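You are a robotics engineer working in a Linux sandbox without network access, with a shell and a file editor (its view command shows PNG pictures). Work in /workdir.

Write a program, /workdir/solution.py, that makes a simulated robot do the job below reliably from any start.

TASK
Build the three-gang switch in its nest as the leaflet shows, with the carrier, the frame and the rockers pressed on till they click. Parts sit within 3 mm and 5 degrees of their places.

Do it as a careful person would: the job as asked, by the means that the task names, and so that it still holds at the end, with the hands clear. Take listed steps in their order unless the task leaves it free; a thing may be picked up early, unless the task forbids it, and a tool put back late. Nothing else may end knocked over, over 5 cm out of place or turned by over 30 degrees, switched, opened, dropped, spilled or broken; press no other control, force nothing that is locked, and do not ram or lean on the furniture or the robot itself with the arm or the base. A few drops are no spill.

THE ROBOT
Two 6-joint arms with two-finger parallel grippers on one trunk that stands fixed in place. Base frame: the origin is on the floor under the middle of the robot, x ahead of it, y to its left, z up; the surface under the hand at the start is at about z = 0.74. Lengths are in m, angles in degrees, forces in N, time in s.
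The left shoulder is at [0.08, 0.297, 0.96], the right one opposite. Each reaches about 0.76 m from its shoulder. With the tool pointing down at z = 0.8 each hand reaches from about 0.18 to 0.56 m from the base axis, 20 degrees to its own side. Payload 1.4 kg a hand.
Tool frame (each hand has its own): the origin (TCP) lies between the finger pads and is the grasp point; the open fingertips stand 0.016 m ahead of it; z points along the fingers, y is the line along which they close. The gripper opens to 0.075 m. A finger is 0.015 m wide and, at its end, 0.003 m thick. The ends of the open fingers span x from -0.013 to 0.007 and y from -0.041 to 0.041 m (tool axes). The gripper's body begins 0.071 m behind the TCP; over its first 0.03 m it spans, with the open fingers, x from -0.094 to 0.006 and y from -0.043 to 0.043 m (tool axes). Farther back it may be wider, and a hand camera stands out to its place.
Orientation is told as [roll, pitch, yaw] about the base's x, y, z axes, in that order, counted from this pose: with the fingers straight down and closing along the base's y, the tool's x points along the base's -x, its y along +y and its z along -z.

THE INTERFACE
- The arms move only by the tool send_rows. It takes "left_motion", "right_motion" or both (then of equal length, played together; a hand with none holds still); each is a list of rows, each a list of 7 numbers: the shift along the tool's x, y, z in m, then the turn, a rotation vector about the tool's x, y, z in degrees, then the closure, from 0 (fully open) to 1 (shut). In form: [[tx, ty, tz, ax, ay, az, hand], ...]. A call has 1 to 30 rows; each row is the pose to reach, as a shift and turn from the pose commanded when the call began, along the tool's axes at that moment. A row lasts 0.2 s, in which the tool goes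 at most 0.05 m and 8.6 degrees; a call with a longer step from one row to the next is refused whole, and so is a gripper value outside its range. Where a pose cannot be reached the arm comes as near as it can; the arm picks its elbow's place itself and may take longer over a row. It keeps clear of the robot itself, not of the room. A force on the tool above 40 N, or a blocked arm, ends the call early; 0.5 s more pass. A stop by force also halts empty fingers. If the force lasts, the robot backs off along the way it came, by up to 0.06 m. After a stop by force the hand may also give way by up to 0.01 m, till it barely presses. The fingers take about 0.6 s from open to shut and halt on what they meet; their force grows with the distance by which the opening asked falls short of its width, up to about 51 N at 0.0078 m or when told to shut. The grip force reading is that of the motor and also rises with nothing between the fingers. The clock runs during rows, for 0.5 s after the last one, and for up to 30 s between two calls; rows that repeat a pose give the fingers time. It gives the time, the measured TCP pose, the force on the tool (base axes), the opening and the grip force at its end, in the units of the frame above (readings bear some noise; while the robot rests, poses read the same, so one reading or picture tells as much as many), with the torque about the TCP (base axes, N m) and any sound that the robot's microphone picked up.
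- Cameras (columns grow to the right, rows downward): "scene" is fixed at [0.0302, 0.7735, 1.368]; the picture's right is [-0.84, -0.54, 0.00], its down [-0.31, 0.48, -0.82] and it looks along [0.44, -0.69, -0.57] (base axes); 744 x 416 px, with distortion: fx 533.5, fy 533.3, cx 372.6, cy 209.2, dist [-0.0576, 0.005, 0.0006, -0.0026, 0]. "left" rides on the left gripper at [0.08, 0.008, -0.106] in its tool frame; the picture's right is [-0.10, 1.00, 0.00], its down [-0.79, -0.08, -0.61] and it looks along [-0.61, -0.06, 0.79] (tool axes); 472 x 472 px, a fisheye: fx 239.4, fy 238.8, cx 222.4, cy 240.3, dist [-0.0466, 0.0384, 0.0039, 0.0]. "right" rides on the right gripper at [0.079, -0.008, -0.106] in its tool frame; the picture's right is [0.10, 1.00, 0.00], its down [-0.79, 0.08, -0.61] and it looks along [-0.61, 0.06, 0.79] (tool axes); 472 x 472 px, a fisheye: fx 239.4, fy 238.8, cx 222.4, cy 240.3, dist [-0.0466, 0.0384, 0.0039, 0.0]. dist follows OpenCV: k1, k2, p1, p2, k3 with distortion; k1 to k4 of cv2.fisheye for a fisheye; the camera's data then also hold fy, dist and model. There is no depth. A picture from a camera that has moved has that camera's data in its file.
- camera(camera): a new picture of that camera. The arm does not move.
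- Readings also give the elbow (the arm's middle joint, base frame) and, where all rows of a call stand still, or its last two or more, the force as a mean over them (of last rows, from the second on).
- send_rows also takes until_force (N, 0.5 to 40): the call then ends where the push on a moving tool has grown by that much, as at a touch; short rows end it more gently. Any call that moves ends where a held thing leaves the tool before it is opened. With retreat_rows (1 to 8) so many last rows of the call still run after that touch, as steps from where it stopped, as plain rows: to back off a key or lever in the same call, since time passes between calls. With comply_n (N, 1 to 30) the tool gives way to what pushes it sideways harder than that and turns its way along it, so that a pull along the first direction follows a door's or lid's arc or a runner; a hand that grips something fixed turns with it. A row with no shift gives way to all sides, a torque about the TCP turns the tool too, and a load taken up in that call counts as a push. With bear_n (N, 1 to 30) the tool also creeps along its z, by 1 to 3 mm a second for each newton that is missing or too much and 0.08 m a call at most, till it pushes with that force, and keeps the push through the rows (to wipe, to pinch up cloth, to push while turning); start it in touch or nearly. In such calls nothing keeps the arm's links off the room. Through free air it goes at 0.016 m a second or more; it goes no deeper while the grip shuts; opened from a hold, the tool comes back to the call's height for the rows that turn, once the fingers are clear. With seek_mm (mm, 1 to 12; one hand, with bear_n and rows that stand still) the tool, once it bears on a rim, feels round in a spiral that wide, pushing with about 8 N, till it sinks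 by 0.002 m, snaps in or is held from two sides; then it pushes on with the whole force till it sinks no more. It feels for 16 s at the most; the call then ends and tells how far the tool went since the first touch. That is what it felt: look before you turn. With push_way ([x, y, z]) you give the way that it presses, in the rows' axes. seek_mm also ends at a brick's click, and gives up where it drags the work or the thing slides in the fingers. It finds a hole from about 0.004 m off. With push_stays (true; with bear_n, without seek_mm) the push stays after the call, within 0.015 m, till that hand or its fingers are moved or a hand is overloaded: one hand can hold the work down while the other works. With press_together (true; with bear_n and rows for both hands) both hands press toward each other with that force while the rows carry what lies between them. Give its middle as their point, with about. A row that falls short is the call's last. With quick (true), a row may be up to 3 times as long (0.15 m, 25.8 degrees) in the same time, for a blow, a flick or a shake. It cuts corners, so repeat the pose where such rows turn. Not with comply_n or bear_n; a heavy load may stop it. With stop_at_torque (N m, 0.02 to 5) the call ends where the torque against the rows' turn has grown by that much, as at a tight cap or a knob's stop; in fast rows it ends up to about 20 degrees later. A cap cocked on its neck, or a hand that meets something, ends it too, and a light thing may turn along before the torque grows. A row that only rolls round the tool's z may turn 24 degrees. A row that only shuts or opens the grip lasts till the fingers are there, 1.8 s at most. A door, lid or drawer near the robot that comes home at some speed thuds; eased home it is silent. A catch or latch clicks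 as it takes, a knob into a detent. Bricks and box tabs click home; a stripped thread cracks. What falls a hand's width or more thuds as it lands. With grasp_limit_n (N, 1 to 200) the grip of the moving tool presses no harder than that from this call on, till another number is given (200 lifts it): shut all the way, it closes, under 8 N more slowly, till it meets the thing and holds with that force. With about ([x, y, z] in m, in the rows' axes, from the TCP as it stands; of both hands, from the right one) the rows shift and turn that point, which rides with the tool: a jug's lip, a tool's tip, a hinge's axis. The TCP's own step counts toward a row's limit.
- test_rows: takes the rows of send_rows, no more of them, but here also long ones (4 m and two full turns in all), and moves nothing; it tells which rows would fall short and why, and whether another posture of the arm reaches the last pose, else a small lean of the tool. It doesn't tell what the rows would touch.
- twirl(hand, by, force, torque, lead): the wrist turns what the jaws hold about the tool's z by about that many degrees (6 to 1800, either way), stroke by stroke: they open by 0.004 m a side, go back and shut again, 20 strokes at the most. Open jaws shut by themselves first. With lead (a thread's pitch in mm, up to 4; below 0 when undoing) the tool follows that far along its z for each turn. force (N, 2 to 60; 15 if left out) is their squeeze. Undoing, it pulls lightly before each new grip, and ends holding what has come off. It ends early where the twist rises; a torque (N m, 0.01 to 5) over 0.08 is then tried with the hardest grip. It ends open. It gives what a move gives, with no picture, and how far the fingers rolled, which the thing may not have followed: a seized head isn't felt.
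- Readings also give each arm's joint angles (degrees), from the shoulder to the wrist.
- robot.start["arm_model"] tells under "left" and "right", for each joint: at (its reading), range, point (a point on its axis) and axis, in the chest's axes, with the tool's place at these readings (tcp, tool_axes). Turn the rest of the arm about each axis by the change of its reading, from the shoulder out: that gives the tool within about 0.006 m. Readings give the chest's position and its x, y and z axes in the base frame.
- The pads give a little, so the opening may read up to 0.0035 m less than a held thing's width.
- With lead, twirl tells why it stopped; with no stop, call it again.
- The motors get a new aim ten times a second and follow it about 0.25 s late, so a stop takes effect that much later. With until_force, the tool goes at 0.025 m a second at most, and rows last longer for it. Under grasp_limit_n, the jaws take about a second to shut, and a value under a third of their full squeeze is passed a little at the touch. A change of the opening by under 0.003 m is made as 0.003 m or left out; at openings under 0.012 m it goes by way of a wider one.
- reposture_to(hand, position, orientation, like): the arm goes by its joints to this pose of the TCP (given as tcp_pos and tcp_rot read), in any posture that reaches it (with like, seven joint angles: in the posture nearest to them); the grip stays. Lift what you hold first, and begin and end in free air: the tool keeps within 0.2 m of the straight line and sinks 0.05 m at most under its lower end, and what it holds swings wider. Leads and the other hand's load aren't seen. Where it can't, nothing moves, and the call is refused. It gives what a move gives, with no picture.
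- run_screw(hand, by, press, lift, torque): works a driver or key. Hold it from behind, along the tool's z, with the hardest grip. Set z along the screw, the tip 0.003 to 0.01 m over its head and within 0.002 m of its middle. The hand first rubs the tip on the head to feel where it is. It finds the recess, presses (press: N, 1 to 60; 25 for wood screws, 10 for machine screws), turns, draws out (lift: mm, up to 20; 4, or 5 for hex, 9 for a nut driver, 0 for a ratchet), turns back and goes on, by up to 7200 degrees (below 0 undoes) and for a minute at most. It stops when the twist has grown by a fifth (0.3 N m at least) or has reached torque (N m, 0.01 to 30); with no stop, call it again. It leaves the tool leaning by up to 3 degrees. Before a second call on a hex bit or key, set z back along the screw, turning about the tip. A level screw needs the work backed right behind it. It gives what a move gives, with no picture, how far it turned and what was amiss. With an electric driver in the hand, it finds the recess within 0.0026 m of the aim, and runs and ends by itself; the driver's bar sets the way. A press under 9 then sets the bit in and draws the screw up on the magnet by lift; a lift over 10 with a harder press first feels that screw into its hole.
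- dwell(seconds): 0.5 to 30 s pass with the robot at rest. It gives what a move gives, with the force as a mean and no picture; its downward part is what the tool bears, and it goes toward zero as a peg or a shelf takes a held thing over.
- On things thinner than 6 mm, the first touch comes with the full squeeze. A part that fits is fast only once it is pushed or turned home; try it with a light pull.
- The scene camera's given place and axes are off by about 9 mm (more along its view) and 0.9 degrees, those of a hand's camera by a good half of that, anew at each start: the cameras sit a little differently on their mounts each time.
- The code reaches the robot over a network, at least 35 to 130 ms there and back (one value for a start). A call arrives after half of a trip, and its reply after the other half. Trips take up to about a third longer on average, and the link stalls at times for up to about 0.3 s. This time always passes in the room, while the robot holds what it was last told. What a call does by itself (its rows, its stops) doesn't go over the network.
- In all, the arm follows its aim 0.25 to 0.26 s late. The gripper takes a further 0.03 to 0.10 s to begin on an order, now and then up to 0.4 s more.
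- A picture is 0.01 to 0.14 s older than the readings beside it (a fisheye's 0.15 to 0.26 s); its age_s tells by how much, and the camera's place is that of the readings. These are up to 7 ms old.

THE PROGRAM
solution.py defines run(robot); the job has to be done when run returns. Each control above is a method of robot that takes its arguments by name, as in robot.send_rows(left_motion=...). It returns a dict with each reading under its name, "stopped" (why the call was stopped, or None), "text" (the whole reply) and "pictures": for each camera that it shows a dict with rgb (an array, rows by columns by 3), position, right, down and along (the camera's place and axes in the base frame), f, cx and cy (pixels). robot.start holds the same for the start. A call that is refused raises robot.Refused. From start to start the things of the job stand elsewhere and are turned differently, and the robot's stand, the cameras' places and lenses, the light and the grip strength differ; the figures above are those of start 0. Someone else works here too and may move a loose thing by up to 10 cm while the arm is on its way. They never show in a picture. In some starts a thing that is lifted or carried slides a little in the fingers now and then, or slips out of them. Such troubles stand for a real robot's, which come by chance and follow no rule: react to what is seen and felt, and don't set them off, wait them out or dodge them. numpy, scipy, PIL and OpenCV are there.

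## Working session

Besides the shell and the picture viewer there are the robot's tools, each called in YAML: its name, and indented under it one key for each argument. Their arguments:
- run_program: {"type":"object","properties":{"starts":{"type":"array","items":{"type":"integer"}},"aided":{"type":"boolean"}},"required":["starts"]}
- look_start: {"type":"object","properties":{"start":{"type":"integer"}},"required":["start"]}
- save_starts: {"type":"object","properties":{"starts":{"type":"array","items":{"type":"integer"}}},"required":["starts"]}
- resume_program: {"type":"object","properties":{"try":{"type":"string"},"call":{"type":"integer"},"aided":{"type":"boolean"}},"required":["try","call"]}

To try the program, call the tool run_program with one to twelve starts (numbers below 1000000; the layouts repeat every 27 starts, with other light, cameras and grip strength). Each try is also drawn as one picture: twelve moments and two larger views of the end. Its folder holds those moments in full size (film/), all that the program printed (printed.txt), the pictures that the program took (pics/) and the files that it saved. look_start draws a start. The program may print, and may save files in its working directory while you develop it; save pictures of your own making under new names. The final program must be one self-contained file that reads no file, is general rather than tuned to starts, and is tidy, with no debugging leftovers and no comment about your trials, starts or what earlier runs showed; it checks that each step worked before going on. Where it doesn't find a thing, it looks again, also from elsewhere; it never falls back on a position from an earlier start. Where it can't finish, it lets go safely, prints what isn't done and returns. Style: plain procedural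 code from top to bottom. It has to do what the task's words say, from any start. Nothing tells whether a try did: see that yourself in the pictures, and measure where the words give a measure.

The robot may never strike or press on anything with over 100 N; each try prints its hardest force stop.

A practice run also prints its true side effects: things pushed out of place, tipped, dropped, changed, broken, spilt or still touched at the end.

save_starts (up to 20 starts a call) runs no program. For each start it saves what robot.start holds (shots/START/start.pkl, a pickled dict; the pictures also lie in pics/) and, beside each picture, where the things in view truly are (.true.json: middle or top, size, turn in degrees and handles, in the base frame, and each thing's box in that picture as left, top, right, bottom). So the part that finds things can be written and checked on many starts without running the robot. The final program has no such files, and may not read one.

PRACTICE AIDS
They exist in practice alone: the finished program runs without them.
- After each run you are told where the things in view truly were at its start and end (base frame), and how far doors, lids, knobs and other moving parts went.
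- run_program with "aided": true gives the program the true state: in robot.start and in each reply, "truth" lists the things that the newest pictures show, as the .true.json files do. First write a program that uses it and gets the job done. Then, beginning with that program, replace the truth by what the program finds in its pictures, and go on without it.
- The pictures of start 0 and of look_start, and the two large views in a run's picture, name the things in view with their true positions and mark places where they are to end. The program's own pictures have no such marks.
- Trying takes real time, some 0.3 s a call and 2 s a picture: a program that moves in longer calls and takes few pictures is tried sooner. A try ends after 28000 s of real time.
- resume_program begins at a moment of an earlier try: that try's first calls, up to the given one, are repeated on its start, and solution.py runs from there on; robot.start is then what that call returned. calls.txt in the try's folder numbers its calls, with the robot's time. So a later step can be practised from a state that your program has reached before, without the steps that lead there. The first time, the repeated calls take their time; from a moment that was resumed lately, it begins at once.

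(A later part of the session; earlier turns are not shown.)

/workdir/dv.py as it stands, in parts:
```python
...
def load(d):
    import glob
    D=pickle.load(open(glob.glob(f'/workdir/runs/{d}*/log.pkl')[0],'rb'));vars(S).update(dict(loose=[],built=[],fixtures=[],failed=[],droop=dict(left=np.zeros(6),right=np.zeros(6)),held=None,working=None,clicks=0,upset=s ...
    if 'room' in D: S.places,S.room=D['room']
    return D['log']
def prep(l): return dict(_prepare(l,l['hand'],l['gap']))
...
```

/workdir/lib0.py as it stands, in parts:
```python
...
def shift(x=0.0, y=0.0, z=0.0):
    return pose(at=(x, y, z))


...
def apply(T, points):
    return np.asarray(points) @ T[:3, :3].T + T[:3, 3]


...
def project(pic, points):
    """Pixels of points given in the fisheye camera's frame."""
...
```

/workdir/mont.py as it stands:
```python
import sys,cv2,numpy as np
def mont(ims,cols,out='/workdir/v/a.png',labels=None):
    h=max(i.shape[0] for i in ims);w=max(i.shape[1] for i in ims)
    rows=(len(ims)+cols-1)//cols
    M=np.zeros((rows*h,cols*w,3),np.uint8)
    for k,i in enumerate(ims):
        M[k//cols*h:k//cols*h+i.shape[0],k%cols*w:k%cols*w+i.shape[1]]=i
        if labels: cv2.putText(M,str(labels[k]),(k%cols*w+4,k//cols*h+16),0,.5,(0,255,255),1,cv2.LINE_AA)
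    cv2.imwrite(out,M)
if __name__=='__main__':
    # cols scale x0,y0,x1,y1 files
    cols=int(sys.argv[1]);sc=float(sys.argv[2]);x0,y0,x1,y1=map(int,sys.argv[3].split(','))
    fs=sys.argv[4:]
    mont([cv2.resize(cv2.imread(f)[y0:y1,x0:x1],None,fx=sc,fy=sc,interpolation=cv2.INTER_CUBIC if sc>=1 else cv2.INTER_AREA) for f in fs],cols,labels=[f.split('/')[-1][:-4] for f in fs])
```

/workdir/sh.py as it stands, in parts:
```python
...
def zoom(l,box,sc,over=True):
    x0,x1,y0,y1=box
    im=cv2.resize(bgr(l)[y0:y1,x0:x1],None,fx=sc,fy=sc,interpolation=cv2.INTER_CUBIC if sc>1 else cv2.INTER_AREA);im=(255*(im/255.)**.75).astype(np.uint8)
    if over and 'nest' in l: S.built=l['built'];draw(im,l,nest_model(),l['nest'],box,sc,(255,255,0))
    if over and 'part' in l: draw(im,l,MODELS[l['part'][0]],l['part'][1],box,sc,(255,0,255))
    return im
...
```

```bash
cd /workdir; cat lib4.py lib5.py
```

```text
from lib3 import *

# ---------------------------------------------------------------- pushing with soft joints

STIFFNESS = np.array([80, 80, 80, 10, 10, 10.0])
NONE, DOWNWARD = np.zeros(3), np.array([0, 0, -1.0])


def pushing(hand, T, force, at, shake):
    """The motor pose with which the tool, truly at T, presses with this force at that point."""
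    q = inverse(hand, motor_pose(hand, T))[0]
    back = inv(forward(hand, q))
    torques = [(apply(forward(hand, q + step) @ back, at) - at) @ force / 1e-5 for step in np.eye(6) * 1e-5]
    return forward(hand, q - S.droop[hand] + torques / STIFFNESS + STICKING * shake)


def stroke(hand, stages, shake=0.6):
    """Go through stages, each the rows that it takes, a tool pose, a force and the point where that acts."""
    rows = []
    for (_, A, force_a, at_a), (count, B, force_b, at_b) in zip(stages, stages[1:]):
        for share in np.arange(1, count + 1) / count:
            rows.append(pushing(hand, blend(A, B, share), force_a + share * (force_b - force_a), at_a + share * (at_b - at_a),
                                shake * (-1) ** len(rows)))
    return play(hand, rows)


def rise(hand, height):
    """Straight up from where the tool is."""
    T = where(hand)
    return play(hand, [motor_pose(hand, drawn_in(hand, shift(z=z) @ T)) for z in height * np.array([0, 0.1, 0.25, 0.45, 0.7, 1])])


def use(hand):
    """Get the other arm out of the way."""
    if S.working not in (hand, None):
        park(S.working, OPEN)
    S.working = hand


# ---------------------------------------------------------------- taking and laying down

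def hand_for(at):
    return "left" if at[1] + 0.08 * SIDE.get(S.working, 0) > 0 else "right"


def look_at(hand, at, distance, aside=0, least_tilt=0):
    """A picture of a place from nearby, as steep as the arm's reach allows and, if it can, from aside."""
    use(hand)
    out = at - arm_base(hand)
    for share, tilt in itertools.product((1, 0.5, 0), range(least_tilt, 60, 4)):
        T = lifted(viewpoint(hand, at, np.degrees(np.arctan2(out[1], out[0])) + share * aside, tilt, distance, 12), SAFE - 0.012)
        if reachable(hand, T):
            break
    travel(hand, drawn_in(hand, T), OPEN)
    return look(hand)


def still_there(part):
    """Look at a loose part from nearby, twice if it may have toppled, and note how it lies now."""
    at, distance = centre_of(part.kind, part.pose), 0.155 + norm(size_of(part.kind)) / 2
    hand = hand_for(at)
    pics = [look_at(hand, at, distance)]
    found = recognise(pics, part.kind, at, 0.012, True)
    if found.score < 0.62 or not part.upright:
        pics.append(look_at(hand, at, distance - 0.02, 50 * SIDE[hand] * np.sign(at[1] * SIDE[hand] - 0.3), 25))
        found = recognise(pics, part.kind, at, 0.02, False, rest_of(part))
    note("close", part.kind, "%.2f" % found.score, r1(at[:2], 3), "up %.1f" % found.pose[2, 2], r1(centre_of(part.kind, found.pose) - at, 3), part=(part.kind, found.pose))
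    if found.score > 0.52:
        part.pose, part.upright = found.pose, found.upright
    return found.score > 0.52


def between_pads(held, grip):
    """The pose nearest to held that the pads allow: the grip's, but slid and turned in their plane."""
    slid = held @ grip
    x, _, z = apply(slid, TIP)
    return shift(x, 0, z) @ turn("y", np.degrees(np.arctan2(slid[0, 2], slid[2, 2]))) @ shift(*-TIP) @ inv(grip)


def fit_held(pic, kind, held, spread):
    """Fit the part in the hand; spread counts about and along level axes at the fingertips."""
    down = pic["pose"][2, :3] @ S.mount[pic["hand"]][:3, :3].T * -1
    frame = shift(*TIP) @ turn("y", np.degrees(np.arctan2(down[0], down[2])))
    views = [(pic, S.mount[pic["hand"]], MODELS[kind], covered_in(pic))]
    held, edges = fit_edges(views, frame, spread, (2, 1.5, 1, 1, 0.7, 0.7), inv(frame) @ held)
    return (edges + shape_score(pic, kind, pic["pose"] @ inv(S.mount[pic["hand"]]) @ held)) / 2, held


def best_fit(fits):
    return max(fits, key=lambda fit: fit[0])


def roomy_gap(tool, gaps, things):
    """The first of the openings that leaves the hand room at this pose, else the one that leaves most."""
    gaps = np.minimum(gaps, OPEN)
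    tools = np.tile(tool, (len(gaps), 1, 1))
    return gaps[np.argmax(np.minimum(np.minimum(clearance(tools, gaps, things), headroom(tools, gaps)), 2.5 * MM))]


def note_grip(hand, kind, expected, reach):
    """Fit the part between the shut fingers while it still stands on its support."""
    pic, along = look(hand), where(hand)[:3, :3].T @ np.cross(where(hand)[:3, 1], DOWNWARD)
    score, held = best_fit(fit_held(pic, kind, shift(*along * slide * MM) @ expected, (0.25, 0.3, 0.25, 1.5, 0.5, 0.5))
                           for slide in range(-reach, reach + 1, 3))
    note("shut %.2f" % score, tw(held @ inv(expected)), part=(kind, where(hand) @ held))
    S.held = SimpleNamespace(kind=kind, pose=held, width=width(hand), corners=corners(HULLS[kind]).reshape(-1, 3))
    S.held.edges = cross_edges(pic, held)


def take(plan):
    """Grip a loose part and lift it. Returns whether it is in the hand."""
    hand, part, kind = plan.hand, plan.part, plan.part.kind
    grip, wide = grips_of(kind).poses[plan.grip], grips_of(kind).widths[plan.grip]
    least = opening(wide, plan.skew)
    gap = roomy_gap(skewed(part, plan.skew) @ grip, least + np.arange(12, -1, -3) * MM, obstacles(part))
    use(hand)
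    if not travel(hand, drawn_in(hand, shift(z=0.022) @ skewed(part, plan.skew) @ grip), gap, ease=True):
        return False
    T, score = refit(look(hand), kind, part.pose, height_doubt=0.5)
    note("pre %.2f" % score, tw(inv(part.pose) @ T), part=(kind, T))
    if score < 0.5:
        return False
    part.pose, part.upright = T, False
    goal, tight = skewed(part, plan.skew) @ grip, np.clip((gap - wide) / 6, 0.7 * MM, 2.5 * MM)
    lead, narrow = np.zeros(3), max(least - 4 * MM, min(gap, wide + 7 * MM))
    if (settle(hand, shift(z=0.018) @ goal, (tight, tight, 4 * MM), gap, gap, lead)
            and settle(hand, goal, 1.4 * MM, gap, narrow, lead)):
        before = where(hand)
        play(hand, [S.command[hand]] * 3, 0)
        jump = (where(hand) - before)[:3, 3]
        note("off", r1((before - goal)[:3, 3] / MM), "jump", r1(jump / MM), "w %.1f" % ((width(hand) - wide) / MM))
        if -3.8 * MM < width(hand) - wide < (0.03 if plan.skew else 1.5 * MM):
            now = shift(*jump[:2] / 2, max(jump[2], 0) / 2) @ skewed(part, plan.skew)
            note_grip(hand, kind, between_pads(inv(where(hand)) @ now, grip), 12 if plan.skew else 3)
            S.loose = without(S.loose, part)
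            rise(hand, 0.035)
            return holding(hand)
        play(hand, [S.command[hand]], gap)
    rise(hand, 0.04)
    return False


def holding(hand):
    """Whether the part is still between the fingers."""
    if S.held and width(hand) < S.held.width - 2.5 * MM:
        note("DROPPED", S.held.kind, r1(where(hand)[:3, 3], 3))
        S.held = None
    return S.held is not None


def cross_edges(pic, held):
    """The share of the held part's edges that run from finger to finger and show where they should."""
    model = MODELS[S.held.kind]
    model = picked(model, np.abs(model.ways @ held[1, :3]) > 0.9)
    _, _, _, weights, worth = match_edges(pic, inv(S.mount[pic["hand"]]) @ held, model, 0.8, covered_in(pic))
    return weights.sum() / (worth.sum() + 1e-9)


def follow(pic):
    """Follow the held part if it has slid or turned between the pads."""
    kind, now = S.held.kind, cross_edges(pic, S.held.pose)
    moved = [shift(*TIP) @ shift(z=slide * MM) @ turn("y", pitch) @ shift(*-TIP) @ S.held.pose
             for slide, pitch in itertools.product((-3, 0, 3, 6), (-8, 0, 8))]
    other, held = best_fit(fit_held(pic, kind, T, (0.2, 4, 0.2, 0.7, 0.4, 1.5)) for T in moved)
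    slid = now < 0.5 * S.held.edges and cross_edges(pic, held) > now + 0.25
    note("held %.2f %.2f %.2f" % (S.held.edges, now, cross_edges(pic, held)), tw(inv(shift(*TIP)) @ held @ inv(S.held.pose) @ shift(*TIP)), "SLID" * bool(slid))
    if slid:
        S.held.pose, S.held.edges = held, cross_edges(pic, held)
    note(part=(kind, pic["pose"] @ inv(S.mount[pic["hand"]]) @ S.held.pose))


def let_go(hand, tool):
    """Open the fingers, as far as there is room with the tool at this pose, and rise."""
    play(hand, [reading(hand)] * 2)
    play(hand, [S.command[hand]] * 3, roomy_gap(tool, S.held.width + np.array([20, 16, 13, 11, 9, 7.5, 6]) * MM, obstacles()))
    S.held = None
    rise(hand, 0.035)


def lay_down(hand, T):
    """Put the held part on the table at T."""
    travel(hand, drawn_in(hand, shift(z=0.012) @ T @ inv(S.held.pose)), ease=True)
    if not holding(hand):
        return
    follow(look(hand))
    kind, tool, at = S.held.kind, T @ inv(S.held.pose), centre_of(S.held.kind, T)
    stroke(hand, [(0, shift(z=0.012) @ tool, NONE, at), (8, tool, NONE, at), (6, shift(z=-2 * MM) @ tool, DOWNWARD, at)])
    miss = where(hand) @ S.held.pose - T
    note("laid", tw(inv(T) @ where(hand) @ S.held.pose))
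    let_go(hand, tool)
    S.loose.insert(0, SimpleNamespace(kind=kind, pose=shift(*miss[:2, 3]) @ T, upright=False))


# ---------------------------------------------------------------- putting parts on their seats

def placed(model, T):
    return SimpleNamespace(**dict(vars(model), points=model.points + T[:3, 3], boxes=model.boxes + T[:3, 3]))


def nest_model():
    return joined([EMPTY_NEST] + [placed(MODELS[kind], seat_of(kind, number)) for kind, number in S.built])


def nest_seen(pic, kind, T):
    """The nest's pose as this picture shows it, with a part at T in the way."""
    covered = covered_in(pic).astype(np.uint8)
    for box in corners(HULLS[kind] + [[-1.5 * MM], [1.5 * MM]]):
        fill(covered, pic, inv(pic["pose"]) @ T, box)
    nest, score = fit_nest(pic, inv(pic["pose"]) @ S.nest, nest_model(), 12, covered > 0)
    note("nest %.2f" % score, nest=pic["pose"] @ nest)
    return pic["pose"] @ nest if score > 0.4 else S.nest


def seat_seen(pic, seat):
    """The seat's pose in a picture, and how far the held part is from it."""
    part = where(pic["hand"]) @ S.held.pose
    seat = nest_seen(pic, S.held.kind, part) @ seat
    note("miss", tw(inv(seat) @ part), part=(S.held.kind, part))
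    return seat, (inv(seat) @ part)[:3, 3]


def feel_in(hand, seat, landed):
    """Bear on the rim with the held part, circle and rock it till its chamfers take it in, and sink it."""
    fit, grip = FITS[S.held.kind], inv(S.held.pose)
    length, depth, height = np.array(fit["lead"]) * MM
    rim = seat @ shift(z=(fit["depth"] - 1) * MM + height)
    rock_x, rock_y = np.minimum(np.degrees(0.8 * MM / np.array([depth, length])), 3)

    def stage(rows, z, down, x=0.0, y=0.0):
        T = rim @ turn("y", rock_y * x) @ turn("x", -rock_x * y) @ shift(z=z * MM - height)
        return rows, T @ grip, seat[:3, :3] @ [2.2 * x, 2.2 * y, -down], rim[:3, 3]

    stages = [stage(0, 0, 4)] if landed else [stage(0, 5, 0), stage(4, 0, 0), stage(3, 0, 4)]
    if not landed:
        move(hand, stages[0][1])
    for k in range(18):
        share = min(1, (k + 1) / 4, (18 - k) / 8)
        stages.append(stage(1, 0, 4, share * np.cos(k * np.pi / 3), share * np.sin(k * np.pi / 3)))
    return stroke(hand, stages + [stage(4, 1 - fit["depth"], 4)])


def raise_along_sight(hand, height):
    """Take the held part to be higher than was thought, at a place that looks the same to the camera."""
    sight = (centre_of(S.held.kind, S.held.pose) - S.mount[hand][:3, 3]) * [1, 0, 1]
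    S.held.pose = shift(*sight * height / min(where(hand)[2, :3] @ sight, -0.5 * norm(sight))) @ S.held.pose
    note("anchored %.1f" % (height / MM))


def put_on(hand, seat):
    """Work the held part onto its seat, given in the nest's frame. Returns the seat's pose once it is on."""
    depth, clicks = FITS[S.held.kind]["depth"] * MM, S.clicks
    for attempt in range(3):
        if not reachable(hand, S.nest @ seat @ inv(S.held.pose), 0):
            break
        travel(hand, S.nest @ shift(z=depth + 0.013) @ seat @ inv(S.held.pose), ease=True)
        if not holding(hand):
            break
        pic = look(hand)
        follow(pic)
        aim, anchored = seat_seen(pic, seat)[0], False
        for landed in (False, True, True, True):
            smooth = feel_in(hand, aim, landed)
            if not holding(hand):
                return None
            miss = seat_seen(look(hand), seat)[1]
            off, sunk = norm(miss[:2]), depth - miss[2]
            if S.clicks > clicks or (off < 3.5 * MM and sunk > (0.36 if landed and not anchored else 0.5) * depth):
                return aim
            if not smooth or sunk < -5 * MM:
                break
            if landed and not anchored and off < 1.5 * MM and abs(sunk - 0.6 * MM) > 0.8 * MM:
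                raise_along_sight(hand, np.clip(sunk - 0.6 * MM, -3 * MM, 3 * MM))
                anchored = True
            aim = aim @ shift(*-miss[:2])
        rise(hand, 0.015)
    return None


def bear_down(hand, T, at, most):
    """Press down at a point, ever harder, till something clicks."""
    clicks, stage = S.clicks, (0, T, 4 * DOWNWARD, at)
    for push in range(8, most + 1, 4):
        last, stage = stage, (4, T, push * DOWNWARD, at)
        done = stroke(hand, [last, stage], 0.4)
        note("press", push, force_of(hand), tw(inv(T) @ where(hand)), sound())
        if not done:
            return
        if S.clicks > clicks:
            break
    stroke(hand, [stage, (6, T, NONE, at)], 0)


def press_home(kind, number):
    """Press a part that lies on its seat with the fingertips."""
    top = seat_of(kind, number) @ shift(z=size_of(kind)[2] + 2 * MM)
    options = [(float(strain(hand, S.nest @ T)) + tilt / 15, hand, T) for hand, flip, tilt in itertools.product(HANDS, FLIPS, range(0, 48, 3))
               for T in [top @ flip @ aimed((0, 0, 0), 0, tilt) @ shift(*-TIP - [7 * MM * min(tilt, 9) / 9, 0, 0])]]
    _, hand, T = min(options, key=lambda option: option[0])
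    use(hand)
    travel(hand, shift(z=0.015) @ S.nest @ T, FITS[kind]["press"] * MM, ease=True)
    nest = nest_seen(look(hand), kind, S.nest @ seat_of(kind, number))
    T, at = nest @ T, (nest @ top)[:3, 3]
    move(hand, shift(z=0.005) @ T)
    stroke(hand, [(0, shift(z=0.005) @ T, NONE, at), (4, T, NONE, at), (3, T, 4 * DOWNWARD, at)])
    bear_down(hand, T, at, 36)
    rise(hand, 0.035)


@functools.cache
def skin_of(kind):
    """Points on the part's faces, away from their edges."""
    points = []
    for (low, high), axis, side in itertools.product(MODELS[kind].boxes, range(3), (-1, 1)):
        middle, half = (low + high) / 2, (high - low) / 2
        steps = [np.linspace(-1, 1, 1 + int(size / (1.5 * MM))) * max(size - 1.5 * MM, 0) for size in half]
        steps[axis] = [side * (half[axis] + 0.1 * MM)]
        points += list(middle + np.array(list(itertools.product(*steps))))
    return np.array(points)[::1 + len(points) // 1500]


def among_assembly(kind, T):
    """The part's model with all that may hide it when it is at T in the nest's frame."""
    boxes = [apply(inv(T) @ P, corners(boxes)) for P, boxes in assembly(np.eye(4))]
    boxes = [np.stack([points.min(1), points.max(1)], 1) for points in boxes]
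    return SimpleNamespace(**dict(vars(MODELS[kind]), boxes=np.vstack([MODELS[kind].boxes] + boxes)))


def nest_view(hand, at, heading, kind, T):
    """A close picture of a point of the nest, with its pose taken from the nest's own edges."""
    for tilt in range(20, 50, 3):
        goal = lifted(viewpoint(hand, apply(S.nest, at), heading * SIDE[hand], tilt, 0.16, 16), SAFE - 0.012)
        if reachable(hand, goal):
            break
    travel(hand, drawn_in(hand, goal), OPEN)
    return registered(look(hand), kind, T)


def registered(pic, kind, T):
    """The picture with its pose taken from the nest's edges, with a part at T in the nest's frame in the way."""
    return dict(pic, pose=S.nest @ inv(nest_seen(pic, kind, S.nest @ T)) @ pic["pose"])


def height_in(pics, kind, seat):
    """How high the part stands over its seat in these pictures; endless if it is not there."""
    fits = []
    for T in (shift(z=height * MM) @ seat for height in range(-1, 12, 2)):
        views = [(pic, pic["pose"], among_assembly(kind, T), covered_in(pic)) for pic in pics]
        fits.append(fit_edges(views, S.nest @ T, (0.7, 0.7, 0.7, 0.3, 0.3, 1), (1.5, 1, 1, 0.7, 0.7))[::-1])
    edges, T = best_fit(fits)
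    boxes = among_assembly(kind, inv(S.nest) @ T).boxes
    red, blue, _ = chroma(np.vstack([colours_at(pic, T, skin_of(kind), boxes) for pic in pics]))
    warm = np.sum(red - blue > 0.35) / (len(red) + 1)
    note("after", r1([fit[0] for fit in fits], 2), "warm %.2f" % warm, tw(inv(S.nest @ seat) @ T))
    return (inv(S.nest @ seat) @ T)[2, 3] if edges > 0.52 and (warm > 0.35 or kind in ("carrier", "toggle", "rocker")) else np.inf


def height_over_seat(kind, number):
    """Look at the seat from two or three sides to tell how high the part stands over it."""
    seat = seat_of(kind, number)
    pics = [registered(look(S.working), kind, seat)]
    first = -80 if abs(yaw_of(where(S.working) @ pose(DOWN))) < 45 else 0
    for heading in (first, -40):
        pics.append(nest_view(S.working, centre_of(kind, seat), heading, kind, seat))
        height = height_in(pics, kind, seat)
        if height < 2 * MM:
            break
    return height
from lib4 import *

# ---------------------------------------------------------------- the job


def search():
    """Look over the whole table again."""
    pics = []
    for hand in HANDS:
        use(hand)
        pics += overview(hand)
    survey(pics)
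    note("SURVEY", [(kind, missing(kind, S.loose + S.fixtures)) for kind in COUNTS if missing(kind, S.loose + S.fixtures)])


def next_plan(kind, number):
    """A plan for a part of this kind that has just been seen where it lies."""
    for part in [part for part in S.loose if part.kind == kind]:
        if not still_there(part):
            S.loose = without(S.loose, part)
            break
        plan = plan_for(part, number)
        if np.isfinite(plan.cost):
            return plan
    return NO_PLAN


def set_aside(hand):
    """Lay the held part on a free place."""
    part, grips = SimpleNamespace(kind=S.held.kind), grips_of(S.held.kind)
    grip = np.abs(grips.poses - inv(S.held.pose)).sum((1, 2)).argmin()
    lay_down(hand, place_for(part, np.eye(4), [(hand, grip)])[1])


def build_in(kind, number):
    """Bring a part of this kind onto its seat. Returns whether it sits there."""
    S.failed = []
    for attempt in range(10):
        if missing(kind, S.loose):
            search()
        plan = next_plan(kind, number)
        note("PLAN", kind, number, show_plan(plan))
        if plan is NO_PLAN or not np.isfinite(plan.cost):
            continue
        hand, clicks = plan.hand, S.clicks
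        if not take(plan):
            S.failed.append((hand, kind, grips_of(kind).poses[plan.grip]))
            continue
        checkpoint(f"held {kind}{number}")
        if plan.place is not None:
            lay_down(hand, plan.place)
            continue
        seat = put_on(hand, plan.seat)
        if seat is None:
            S.failed.append((hand, kind, grips_of(kind).poses[plan.grip]))
            if holding(hand):
                set_aside(hand)
            continue
        if "press" in FITS[kind] and S.clicks == clicks:
            bear_down(hand, seat @ inv(S.held.pose), seat[:3, 3], 28)
        let_go(hand, S.nest @ plan.seat @ inv(S.held.pose))
        if "press" in FITS[kind] and S.clicks == clicks:
            note("before press %.1f" % (height_over_seat(kind, number) / MM))
            press_home(kind, number)
        height = height_over_seat(kind, number)
        note("RESULT", kind, number, "%.1f" % (height / MM), S.clicks - clicks)
        return height < 2.5 * MM and ("press" not in FITS[kind] or S.clicks > clicks)
    return False


def build():
    for kind in FITS:
        for number in (0, 2, 1)[:COUNTS[kind]]:
            if (kind, number) not in S.built:
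                if not build_in(kind, number):
                    return
                S.built.append((kind, number))
                checkpoint(f"done {kind}{number}")


def run(robot):
    start_up(robot)
    pics = get_ready()
    if pics:
        survey(pics, untouched=True)
        S.loose.sort(key=lambda part: -min(norm(part.pose[:3, 3] - arm_base(hand)) for hand in HANDS))
        checkpoint("ready")
        build()
    for hand in HANDS:
        park(hand, OPEN)
    left = [f"{kind} {number + 1}" for kind in FITS for number in range(COUNTS[kind]) if (kind, number) not in S.built]
    print("Not built in: " + ", ".join(left) if left else "The switch is built.")
```

```bash
cd /workdir; cat dv.py full_dev.py ed.py sh.py lg.sh t19.py
```

```text
"""development harness: call counting, picture log, notes, checkpoints"""
import builtins,pickle,sys,copy,numpy as np
import lib0
from lib0 import S,untwist
TRUTH=[None];LOG=[];CHECK={};N=[0];QUIET=[False];NOTES=[]
def r1(v,k=1): return np.round(np.asarray(v,float),k).tolist()
def tw(T):
    v=untwist(T);return '[%.1f %.1f %.1f|%.1f %.1f %.1f]'%(*(v[3:]*1000),*np.degrees(v[:3]))
def note(*a,**k):
    s=' '.join(str(x) for x in a)
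    if LOG: LOG[-1].update(k);LOG[-1].setdefault('notes',[]).append(s)
    if s:
        NOTES.append('%d/%d %s'%(N[0],len(LOG)-1,s))
        if not QUIET[0]: print(' ',len(LOG)-1,s)
def sound(): return ' '.join(l for l in S.reply['text'].split('\n') if 'sound' in l.lower() or 'hear' in l.lower() or 'click' in l.lower())+(' STOP '+str(S.reply['stopped']) if S.reply['stopped'] else '')
def force_of(h): return r1(S.reply[h+'_ft_force'],0)
def show_plan(p):
    import lib3 as L
    if not np.isfinite(p.cost): return 'NONE'
    G=L.grips_of(p.part.kind).poses[p.grip]
    return '%.1f %s sk%d way %.0f tilt %.0f tip %s %s'%(p.cost,p.hand[0],p.skew,L.yaw_of(G@L.pose(L.DOWN)),L.tilt_of(G),r1(L.apply(G,L.TIP)*1000),'' if p.place is None else '-> %s %.0f up %.1f'%(r1(p.place[:2,3],2),L.yaw_of(p.place),p.place[2,2]))
for f in(note,tw,r1,sound,force_of,show_plan): setattr(builtins,f.__name__,f)
class Counted:
    def __init__(s,robot): s.r=robot;s.start=robot.start;s.Refused=robot.Refused
    def __getattr__(s,name):
        def call(**k):
            out=getattr(s.r,name)(**k);N[0]+=1
            if name=='camera': TRUTH[0]=out.get('truth')
            if name=='send_rows':
                x=[l for l in out['text'].split('\n') if any(w in l.lower() for w in('sound','hear','click','short','reach','stopped','left the','slip'))]
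                if x: note('REPLY',' '.join(x)[:260])
            return out
        return call
_prepare=lib0.prepare
def logged(pic,hand,gap):
    p=_prepare(pic,hand,gap);f=sys._getframe(2)
    LOG.append(dict({a:b for a,b in p.items() if a not in('dx','dy')},truth=TRUTH[0],tag=f.f_code.co_name,built=list(S.built),call=N[0]));return p
def state():
    d={k:v for k,v in vars(S).items() if k not in('robot','survey','places','room')}
    d['reply']={k:v for k,v in S.reply.items() if k!='pictures'};return copy.deepcopy(d)
def checkpoint(name):
    CHECK[name]=(N[0],state());NOTES.append('== %s call %d t %.0f'%(name,N[0],S.reply['time_s']))
    if not QUIET[0]: print(NOTES[-1])
builtins.checkpoint=checkpoint
RESTS=[]
_rest=lib0.come_to_rest
def rested(hand,poses,gap=None):
    ok=_rest(hand,poses,gap)
    if ok: RESTS.append((hand,lib0.inverse(hand,S.command[hand])[0],lib0.inverse(hand,lib0.reading(hand))[0],S.droop[hand].copy(),S.rests[hand],N[0],sys._getframe(1).f_code.co_name))
    return ok
def begin(robot):
    import lib1;lib0.come_to_rest=lib1.come_to_rest=rested
    lib0.prepare=logged;return Counted(robot)
def resume(robot,d,name=None):
    D=pickle.load(open(f'/workdir/runs/{d}/log.pkl','rb'));S.robot=begin(robot)
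    if name is None:
        vars(S).update(dict(loose=[],built=[],fixtures=[],failed=[],droop=dict(left=np.zeros(6),right=np.zeros(6)),held=None,working=None,clicks=0,upset=set(),rests=dict(left=30,right=30)),**D['state']);S.reply=D.get('reply') or D['start'];N[0]=70
    else: N[0],st=D['check'][name];vars(S).update(st)
    if 'room' in D: S.places,S.room=D['room']
def dump():
    pickle.dump(dict(log=LOG,rests=RESTS,state=state(),check=CHECK,room=(getattr(S,'places',None),getattr(S,'room',None))),open('log.pkl','wb'));open('notes.txt','w').write('\n'.join(NOTES)+'\n')
def load(d):
    import glob
    D=pickle.load(open(glob.glob(f'/workdir/runs/{d}*/log.pkl')[0],'rb'));vars(S).update(dict(loose=[],built=[],fixtures=[],failed=[],droop=dict(left=np.zeros(6),right=np.zeros(6)),held=None,working=None,clicks=0,upset=set(),rests=dict(left=30,right=30)),**D['state']);load.D=D
    if 'room' in D: S.places,S.room=D['room']
    return D['log']
def prep(l): return dict(_prepare(l,l['hand'],l['gap']))
def bgr(p): return np.ascontiguousarray(p['rgb'][...,::-1])
import sys;sys.path.insert(0,'/workdir')
import dv,lib5
def run(robot):
  try:
    dv.QUIET[0]=True
    lib5.run(dv.begin(robot))
  finally: dv.dump()
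import re
def sub(f,a,b):
    s=open(f).read();assert s.count(a)==1,(f,s.count(a),a);open(f,'w').write(s.replace(a,b))
def fn(f,name,new):
    """replace a whole top-level function (new may hold several, or be empty)"""
    s=open(f).read();m=re.search(r'(^@[^\n]*\n)?^def %s\(.*?(?=^\S|\Z)'%name,s,re.S|re.M);assert m,(f,name)
    tail=m.group(0)[len(m.group(0).rstrip('\n')):]
    open(f,'w').write(s[:m.start()]+(new.strip('\n')+tail if new else '')+s[m.end():])
from dv import *
from lib4 import *
from mont import mont
def draw(im,l,m,T,box,sc,col):
    T=inv(l['pose'])@T;eye=inv(T)[:3,3]
    pts=outline(m,eye)[0][~hidden(m.points,eye,m.boxes)]
    for u,v in project(l,apply(T,pts)): cv2.circle(im,(int(((u-box[0]+.5)*sc-.5)*8),int(((v-box[2]+.5)*sc-.5)*8)),5,col,-1,cv2.LINE_AA,3)
def zoom(l,box,sc,over=True):
    x0,x1,y0,y1=box
    im=cv2.resize(bgr(l)[y0:y1,x0:x1],None,fx=sc,fy=sc,interpolation=cv2.INTER_CUBIC if sc>1 else cv2.INTER_AREA);im=(255*(im/255.)**.75).astype(np.uint8)
    if over and 'nest' in l: S.built=l['built'];draw(im,l,nest_model(),l['nest'],box,sc,(255,255,0))
    if over and 'part' in l: draw(im,l,MODELS[l['part'][0]],l['part'][1],box,sc,(255,0,255))
    return im
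if __name__=='__main__':
    # run idx [box] [cols] [overlay] [width]
    a=sys.argv[1:]+[None]*4;L=load(a[0]);idx=eval(a[1]);box=eval(a[2]) if a[2] and a[2]!='-' else (120,330,120,320);cols=int(a[3] or 4)
    mont([zoom(L[k],box,int(a[5] or 1600)/cols/(box[1]-box[0]),a[4]!='0') for k in idx],cols,labels=[f"{k} {L[k]['tag']}" for k in idx])
#!/bin/bash
# lg.sh run from-pattern [n]
grep -v " offer \| nest 0\.[5-9]" runs/$1*/notes.txt | sed -n "/$2/,\$p" | cut -c1-${4:-165} | head -${3:-70}
from dv import *
from lib4 import *
from t13 import desc
import time,pickle
def show(p): return 'NONE' if not np.isfinite(p.cost) else '%.1f %s sk%d %s %s'%(p.cost,p.hand[0],p.skew,desc(p.part.kind,p.grip),'' if p.place is None else '-> %s %.0f'%(r1(p.place[:2,3],2),yaw_of(p.place)))
if __name__=='__main__':
  for s in eval(sys.argv[1]):
    vars(S).update(pickle.load(open(f'sv{s}.pkl','rb')));t=time.time();print('start',s)
    for p in S.loose:
        if p.kind=='toggle' and p.pose[2,2]<0: p.pose=shift(*p.pose[:2,3],TABLE)@turn('z',yaw_of(p.pose))
    for kind in FITS:
        for number in (0,2,1)[:COUNTS[kind]]:
          for step in range(3):
            plans=[plan_for(p,number) for p in S.loose if p.kind==kind]
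            ok=[p for p in plans if np.isfinite(p.cost)]
            if not ok:
                part=[p for p in S.loose if p.kind==kind][0];print('  NONE',kind,number,r1(part.pose[:2,3],3),round(yaw_of(part.pose)));S.loose=without(S.loose,part);break
            p=max(ok,key=lambda p:p.cost)
            if p.cost>6 or p.skew or p.place is not None or step: print('  ',kind,number,r1(p.part.pose[:2,3],2),show(p))
            if p.place is None: S.loose=without(S.loose,p.part);break
            p.part.pose=p.place
          S.built.append((kind,number))
    print('  %.0fs'%(time.time()-t))
```

```bash
cd /workdir; ./lg.sh 036_start85 "done toggle1" 50 150; echo ------; ./lg.sh 036_start83 "done toggle1" 60 150
```

```text
== done toggle1 call 569 t 1438
572/171 close frame 0.85 [0.295, -0.219] up 1.0 [0.0, -0.001, -0.0]
572/171 PLAN frame 0 7.2 l sk0 way 180 tilt 24 tip [7.9, 29.5, 7.5] 
576/172 pre 0.78 [-5.0 -6.4 6.0|-1.0 0.9 -0.3]
586/172 off [-0.0, 0.0, 0.5] jump [-0.4, 0.7, 0.8] w -1.3
587/173 shut 0.77 [3.6 -0.1 -3.7|-0.1 0.4 0.1]
== held frame0 call 588 t 1507
590/174 held 0.60 0.55 0.64 [0.5 -0.0 -0.8|0.1 -0.1 -0.3] 
590/174 miss [0.9 -0.6 17.7|0.9 -0.3 0.1]
593/175 miss [1.2 -3.5 3.1|-0.8 -0.9 0.3]
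595/176 miss [2.4 -0.3 2.3|-0.1 -0.5 0.5]
596/176 press 8 [-0.0, 1.0, 7.0] [2.5 0.6 -2.9|-0.2 0.4 -0.3] 
597/176 press 12 [-3.0, 2.0, 10.0] [3.3 -0.7 -2.8|0.2 0.7 -0.5] 
598/176 press 16 [2.0, -0.0, 16.0] [3.8 -1.3 -2.0|0.4 0.8 -0.6] 
599/176 press 20 [-1.0, 1.0, 18.0] [4.4 -2.3 -1.3|0.7 0.9 -0.7] 
600/176 press 24 [3.0, -1.0, 23.0] [6.5 -4.6 -0.1|1.0 1.2 -0.9] 
601/176 press 28 [-1.0, 1.0, 25.0] [9.5 -6.8 3.7|1.3 1.4 -1.1] 
608/178 nest 0.38
608/178 after [0.38, 0.31, 0.27, 0.23, 0.2, 0.18, 0.13] warm 0.95 [0.5 -0.3 -0.6|0.7 -1.2 0.8]
610/179 after [0.31, 0.29, 0.23, 0.21, 0.17, 0.12, 0.1] warm 0.93 [0.4 -0.6 -0.0|0.9 -1.6 0.6]
610/179 before press inf
615/180 press 8 [-8.0, 4.0, 5.0] [4.9 -3.5 4.2|0.9 0.8 -0.2] 
616/180 press 12 [1.0, -1.0, 10.0] [5.5 -3.8 4.7|0.9 0.9 -0.2] 
617/180 press 16 [-5.0, 2.0, 14.0] [6.5 -3.8 5.5|1.0 1.2 -0.3] 
618/180 press 20 [1.0, -1.0, 18.0] [6.9 -3.9 6.3|0.9 1.4 -0.2] 
619/180 press 24 [0.0, -1.0, 21.0] [7.3 -5.4 6.9|0.8 1.6 -0.1] 
620/180 press 28 [-1.0, -0.0, 24.0] [9.0 -6.4 8.6|1.4 2.1 -0.2] 
621/180 press 32 [-4.0, 1.0, 26.0] [11.8 -9.0 12.5|1.8 2.6 -0.3] 
622/180 press 36 [-5.0, 1.0, 30.0] [12.7 -9.7 14.3|1.8 3.0 -0.3] 
627/182 nest 0.23
627/182 after [0.22, 0.23, 0.22, 0.18, 0.18, 0.16, 0.21] warm 0.63 [0.5 -0.1 1.4|-1.3 -0.9 -0.3]
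629/183 nest 0.49
629/183 after [0.16, 0.18, 0.19, 0.16, 0.19, 0.17, 0.18] warm 0.48 [-0.5 0.6 6.7|1.7 0.2 0.9]
629/183 RESULT frame 0 inf 0
------
== done toggle1 call 456 t 1127
459/141 close frame 0.80 [0.356, -0.239] up 1.0 [-0.003, 0.0, -0.0]
459/141 PLAN frame 0 5.6 r sk0 way 180 tilt 24 tip [0.0, 0.0, 6.0] 
462/142 pre 0.82 [-2.9 -0.7 -0.6|0.2 -0.5 -0.3]
467/142 off [-1.6, 0.0, -0.2] jump [0.5, 0.9, 0.2] w -0.9
468/143 shut 0.75 [2.4 -0.0 -0.6|0.1 -0.4 0.3]
== held frame0 call 469 t 1168
472/144 held 0.69 0.68 0.71 [0.0 0.1 0.1|-0.0 -0.2 -0.0] 
472/144 miss [1.0 -0.5 20.2|0.1 -0.0 0.2]
475/145 miss [0.2 0.2 1.1|-0.4 -0.9 -0.3]
476/145 press 8 [-1.0, -2.0, 5.0] [0.7 1.0 0.4|-0.4 0.2 0.3] 
477/145 press 12 [-5.0, -3.0, 11.0] [2.0 1.4 1.5|-0.6 0.2 0.3] 
478/145 press 16 [-4.0, -3.0, 12.0] [2.5 3.0 2.5|-0.9 0.2 0.3] 
479/145 REPLY heard: snap
479/145 press 20 [3.0, 2.0, 17.0] [2.9 2.8 4.6|-1.0 0.0 0.4] heard: snap
486/147 after [0.72, 0.66, 0.59, 0.32, 0.31, 0.17, 0.17] warm 0.84 [0.1 -0.0 1.1|0.0 0.0 0.1]
486/147 RESULT frame 0 1.1 1
== done frame0 call 486 t 1207
488/148 close rocker 0.84 [0.62, -0.324] up 1.0 [0.014, -0.001, 0.001]
488/148 PLAN rocker 0 4.4 r sk0 way 0 tilt 33 tip [4.1, 0.0, 7.5] 
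490/149 pre 0.86 [-11.9 8.3 -3.7|-0.0 -0.0 -0.4]
495/149 off [-0.6, 0.5, 0.1] jump [1.2, 0.2, 0.1] w -1.1
496/150 shut 0.79 [0.0 -0.0 0.8|0.0 -0.1 -0.0]
== held rocker0 call 497 t 1237
500/151 held 0.81 0.75 0.76 [-0.9 0.2 1.5|0.0 -0.2 -0.0] 
500/151 miss [-3.9 3.2 6.7|1.6 1.0 -0.1]
503/152 miss [-0.7 -0.4 1.6|-0.7 0.5 -0.5]
504/152 press 8 [4.0, 2.0, 8.0] [1.3 1.0 0.7|-0.1 0.2 0.3] 
505/152 press 12 [-5.0, -3.0, 9.0] [4.2 1.4 1.5|-0.4 0.2 0.5] 
506/152 press 16 [-3.0, -3.0, 14.0] [4.6 2.6 2.8|-0.9 0.4 0.6] 
507/152 press 20 [2.0, 0.0, 18.0] [5.4 3.3 3.8|-1.1 0.4 0.8] 
508/152 REPLY heard: snap
508/152 press 24 [-2.0, -1.0, 21.0] [6.9 4.1 5.5|-1.3 0.2 0.9] heard: snap
515/154 after [0.75, 0.73, 0.62, 0.35, 0.24, 0.19, 0.19] warm 0.02 [0.3 0.2 1.0|0.1 0.7 0.0]
515/154 RESULT rocker 0 1.0 1
== done rocker0 call 515 t 1275
517/155 close rocker 0.91 [0.424, -0.124] up 1.0 [0.001, -0.001, -0.0]
517/155 PLAN rocker 2 3.1 r sk0 way 0 tilt 21 tip [0.0, 0.0, 6.0] 
520/156 pre 0.91 [0.1 1.3 -0.6|-0.1 -0.0 -0.9]
526/156 off [0.6, -0.5, 1.0] jump [0.0, 0.2, 0.1] w -0.7
527/157 shut 0.86 [0.9 -0.0 0.2|0.0 0.0 -0.1]
== held rocker2 call 528 t 1308
531/158 held 0.85 0.83 0.84 [-0.9 0.1 1.4|0.0 -0.8 -0.0] 
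531/158 miss [-1.3 1.2 13.7|0.9 1.0 0.2]
534/159 miss [-0.8 0.0 2.6|0.4 0.8 0.1]
535/159 press 8 [-3.0, -2.0, 7.0] [2.4 0.1 -0.2|-0.1 0.0 0.1] 
536/159 press 12 [-0.0, 0.0, 9.0] [1.5 1.2 0.9|-0.5 -0.4 0.0] 
537/159 press 16 [-3.0, -2.0, 14.0] [2.4 1.9 2.2|-0.8 -0.3 0.2] 
538/159 REPLY heard: snap
538/159 press 20 [-3.0, -1.0, 16.0] [3.3 2.5 4.1|-1.0 -0.1 0.3] heard: snap
545/161 after [0.75, 0.73, 0.6, 0.43, 0.36, 0.22, 0.22] warm 0.06 [-0.1 0.0 0.7|-0.4 0.4 0.8]
545/161 RESULT rocker 2 0.7 1
== done rocker2 call 545 t 1344
547/162 close rocker 0.88 [0.376, 0.054] up 1.0 [0.001, 0.002, 0.0]
547/162 PLAN rocker 1 2.8 l sk0 way 0 tilt 18 tip [0.0, 0.0, 6.0] 
551/163 pre 0.89 [-1.0 -1.9 -0.3|0.1 -0.1 0.1]
560/163 off [1.2, 0.1, 1.7] jump [0.1, -0.0, -0.0] w -0.7
561/164 shut 0.85 [0.7 0.1 -0.4|-0.1 -0.2 0.1]
== held rocker1 call 562 t 1390
565/165 held 0.85 0.86 0.90 [-0.1 -0.0 0.3|-0.0 -0.7 0.1] 
```

```bash
cd /workdir; python sh.py 036_start85 "[173,174,175,176]" "(40,420,60,400)" 2 1 1500
```

```text
(no output)
```

View /workdir/v/a.png

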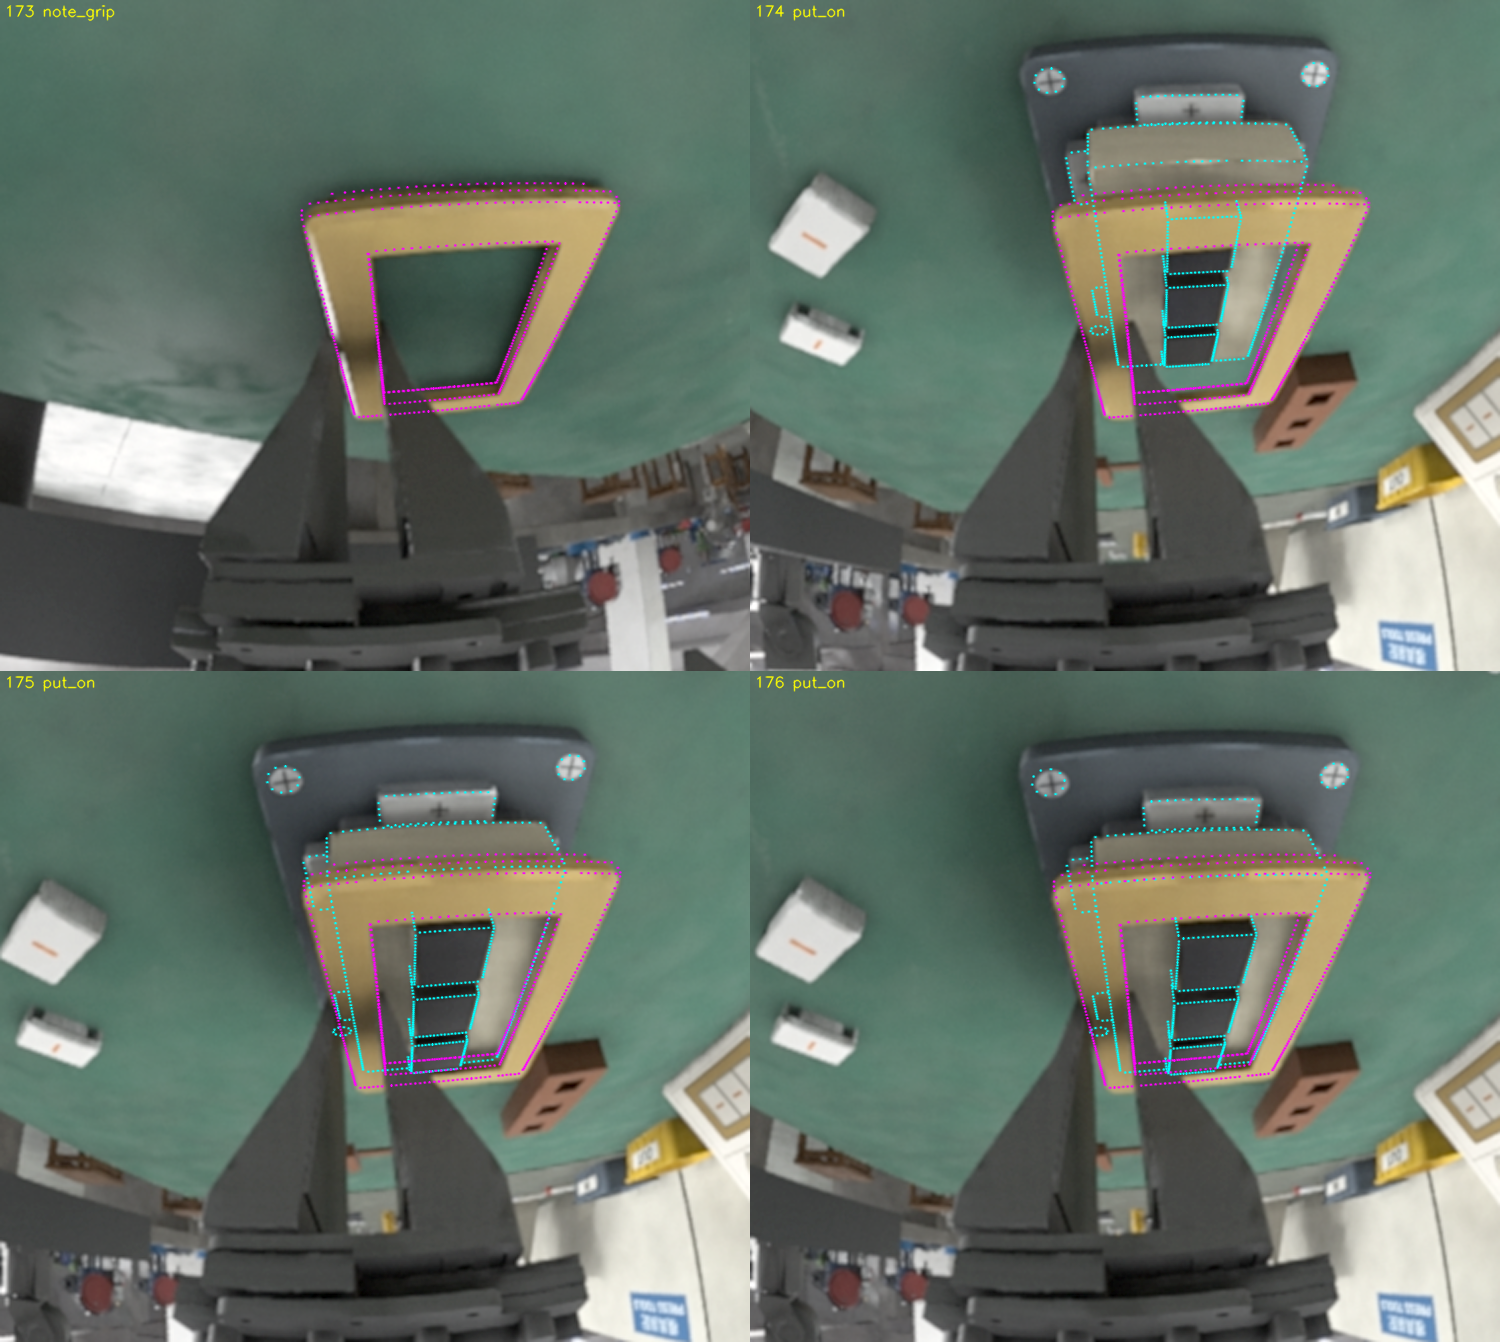

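```bash
cd /workdir; cat > t30.py <<'E'
from sh import *
L=load('036_start83')
ims=[]
for k in (146,147):
    l=prep(L[k]);S.built=L[k]['built'];l['pose']=S.nest@inv(L[k]['nest'])@l['pose']
    T=S.nest@shift(z=.0102);c=project(l,apply(inv(l['pose']),T[:3,3])).astype(int)
    box=(max(c[0]-115,0),max(c[0]-115,0)+230,max(c[1]-85,0),max(c[1]-85,0)+170)
    ims.append(zoom(l,box,3.4,False));l['part']=('frame',T);l.pop('nest',0);ims.append(zoom(l,box,3.4,True))
mont(ims,2)
E
python t30.py; cat dims3.py | head -60
```

```text
from dims import *
np.seterr(all='ignore')
V=pickle.load(open('dimviews.pkl','rb'));O=pickle.load(open('dimfit.pkl','rb'))
B['contact']=(dict(D=20.5,p0=2,wd=13,wt=1.5,dy=7.5,dr=2.2),lambda p:solid([([(0,0,p['p0'],p['p0']+1.3,12,p['D'])]+[(s*(6-p['wt']/2),0,p['p0']+1.3,18,p['wt'],p['wd']) for s in(-1,1)],0)],[e for s in(-1,1) for e in circle(0,s*p['dy'],p['p0']+1.4,p['dr'])]))
B['lamp']=(dict(h=12,l=7,d=13,H=18),lambda p:solid([([(0,0,0,p['h'],8,14)],0.3),([(0,0,p['h'],p['H'],p['l'],p['d'])],1.6)]))
B['toggle']=(dict(h0=18,l=20,d=16,b0=11,z=0),lambda p:solid([([(0,0,p['h0'],26,24,20)],1.1),([(0,0,p['b0'],p['h0'],p['l'],p['d'])],0.3),([(0,0,p['z'],p['b0'],4,4)],1.1)]))
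V['contact']=O['contact'][1];V['lamp']=O['lamp'][1]
L=load('010_start7');V['toggle']=[]
m=B['toggle'][1](B['toggle'][0])
for l in L:
  for xy in[(.348,-.039),(.395,-.016)]:
    if l['tag'] in('toggle','rocker'):
        p=prep(l);cov=hand_mask(p);best=(0,)
        T0=inv(p['pose'])@shift(-3*MM,-4*MM)@tp(7,'toggle',xy)
        if norm(T0[:3,3])>.16 or not in_view(p,project(p,T0[:3,3]),25): continue
        for dx in(-3,0,3):
          for dy in(-6,-3,0,3):
            T,s=fit_edges([(p,np.eye(4),m,cov)],inv(p['pose'])@shift((dx-3)*MM,(dy-4)*MM)@tp(7,'toggle',xy),[1,1,2,3,3,3],(5,4,3,2,2,1.5,1,1))
            best=max(best,(s,T),key=lambda a:a[0])
        V['toggle'].append([p,best[1],cov,best[0]])
ims=[]
for k,half in dict(contact=.016,lamp=.014,toggle=.022).items():
    p0=dict(B[k][0]);vs=V[k]
    def ev(p,upd=False):
        m=B[k][1](p);t=[]
        for v in vs:
            T,s=fit_edges([(v[0],np.eye(4),m,v[2])],v[1],[1,1,1,2,2,2],(1.5,1,1) if not upd else (3,2,1.5,1,1,1));t.append(s)
            if upd:v[1]=T
        return np.mean(t)
    best=ev(p0,True);b0=best
    for st in(1,.5,.5,.25,.12):
        for n in p0:
            for sg in(1,-1):
                for _ in range(4):
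                    q=dict(p0);q[n]+=sg*st
                    try:s=ev(q)
                    except Exception: break
                    if s>best+.0015: best=s;p0=q
                    else: break
        best=ev(p0,True)
    print(k,len(vs),'%.2f %.2f'%(b0,best),{a:round(b,2) for a,b in p0.items()},flush=True)
    m=B[k][1](p0);ims+=[crop(v[0],v[1],m,half,300) for v in (vs*3)[:6]]
mont(ims,6)
```

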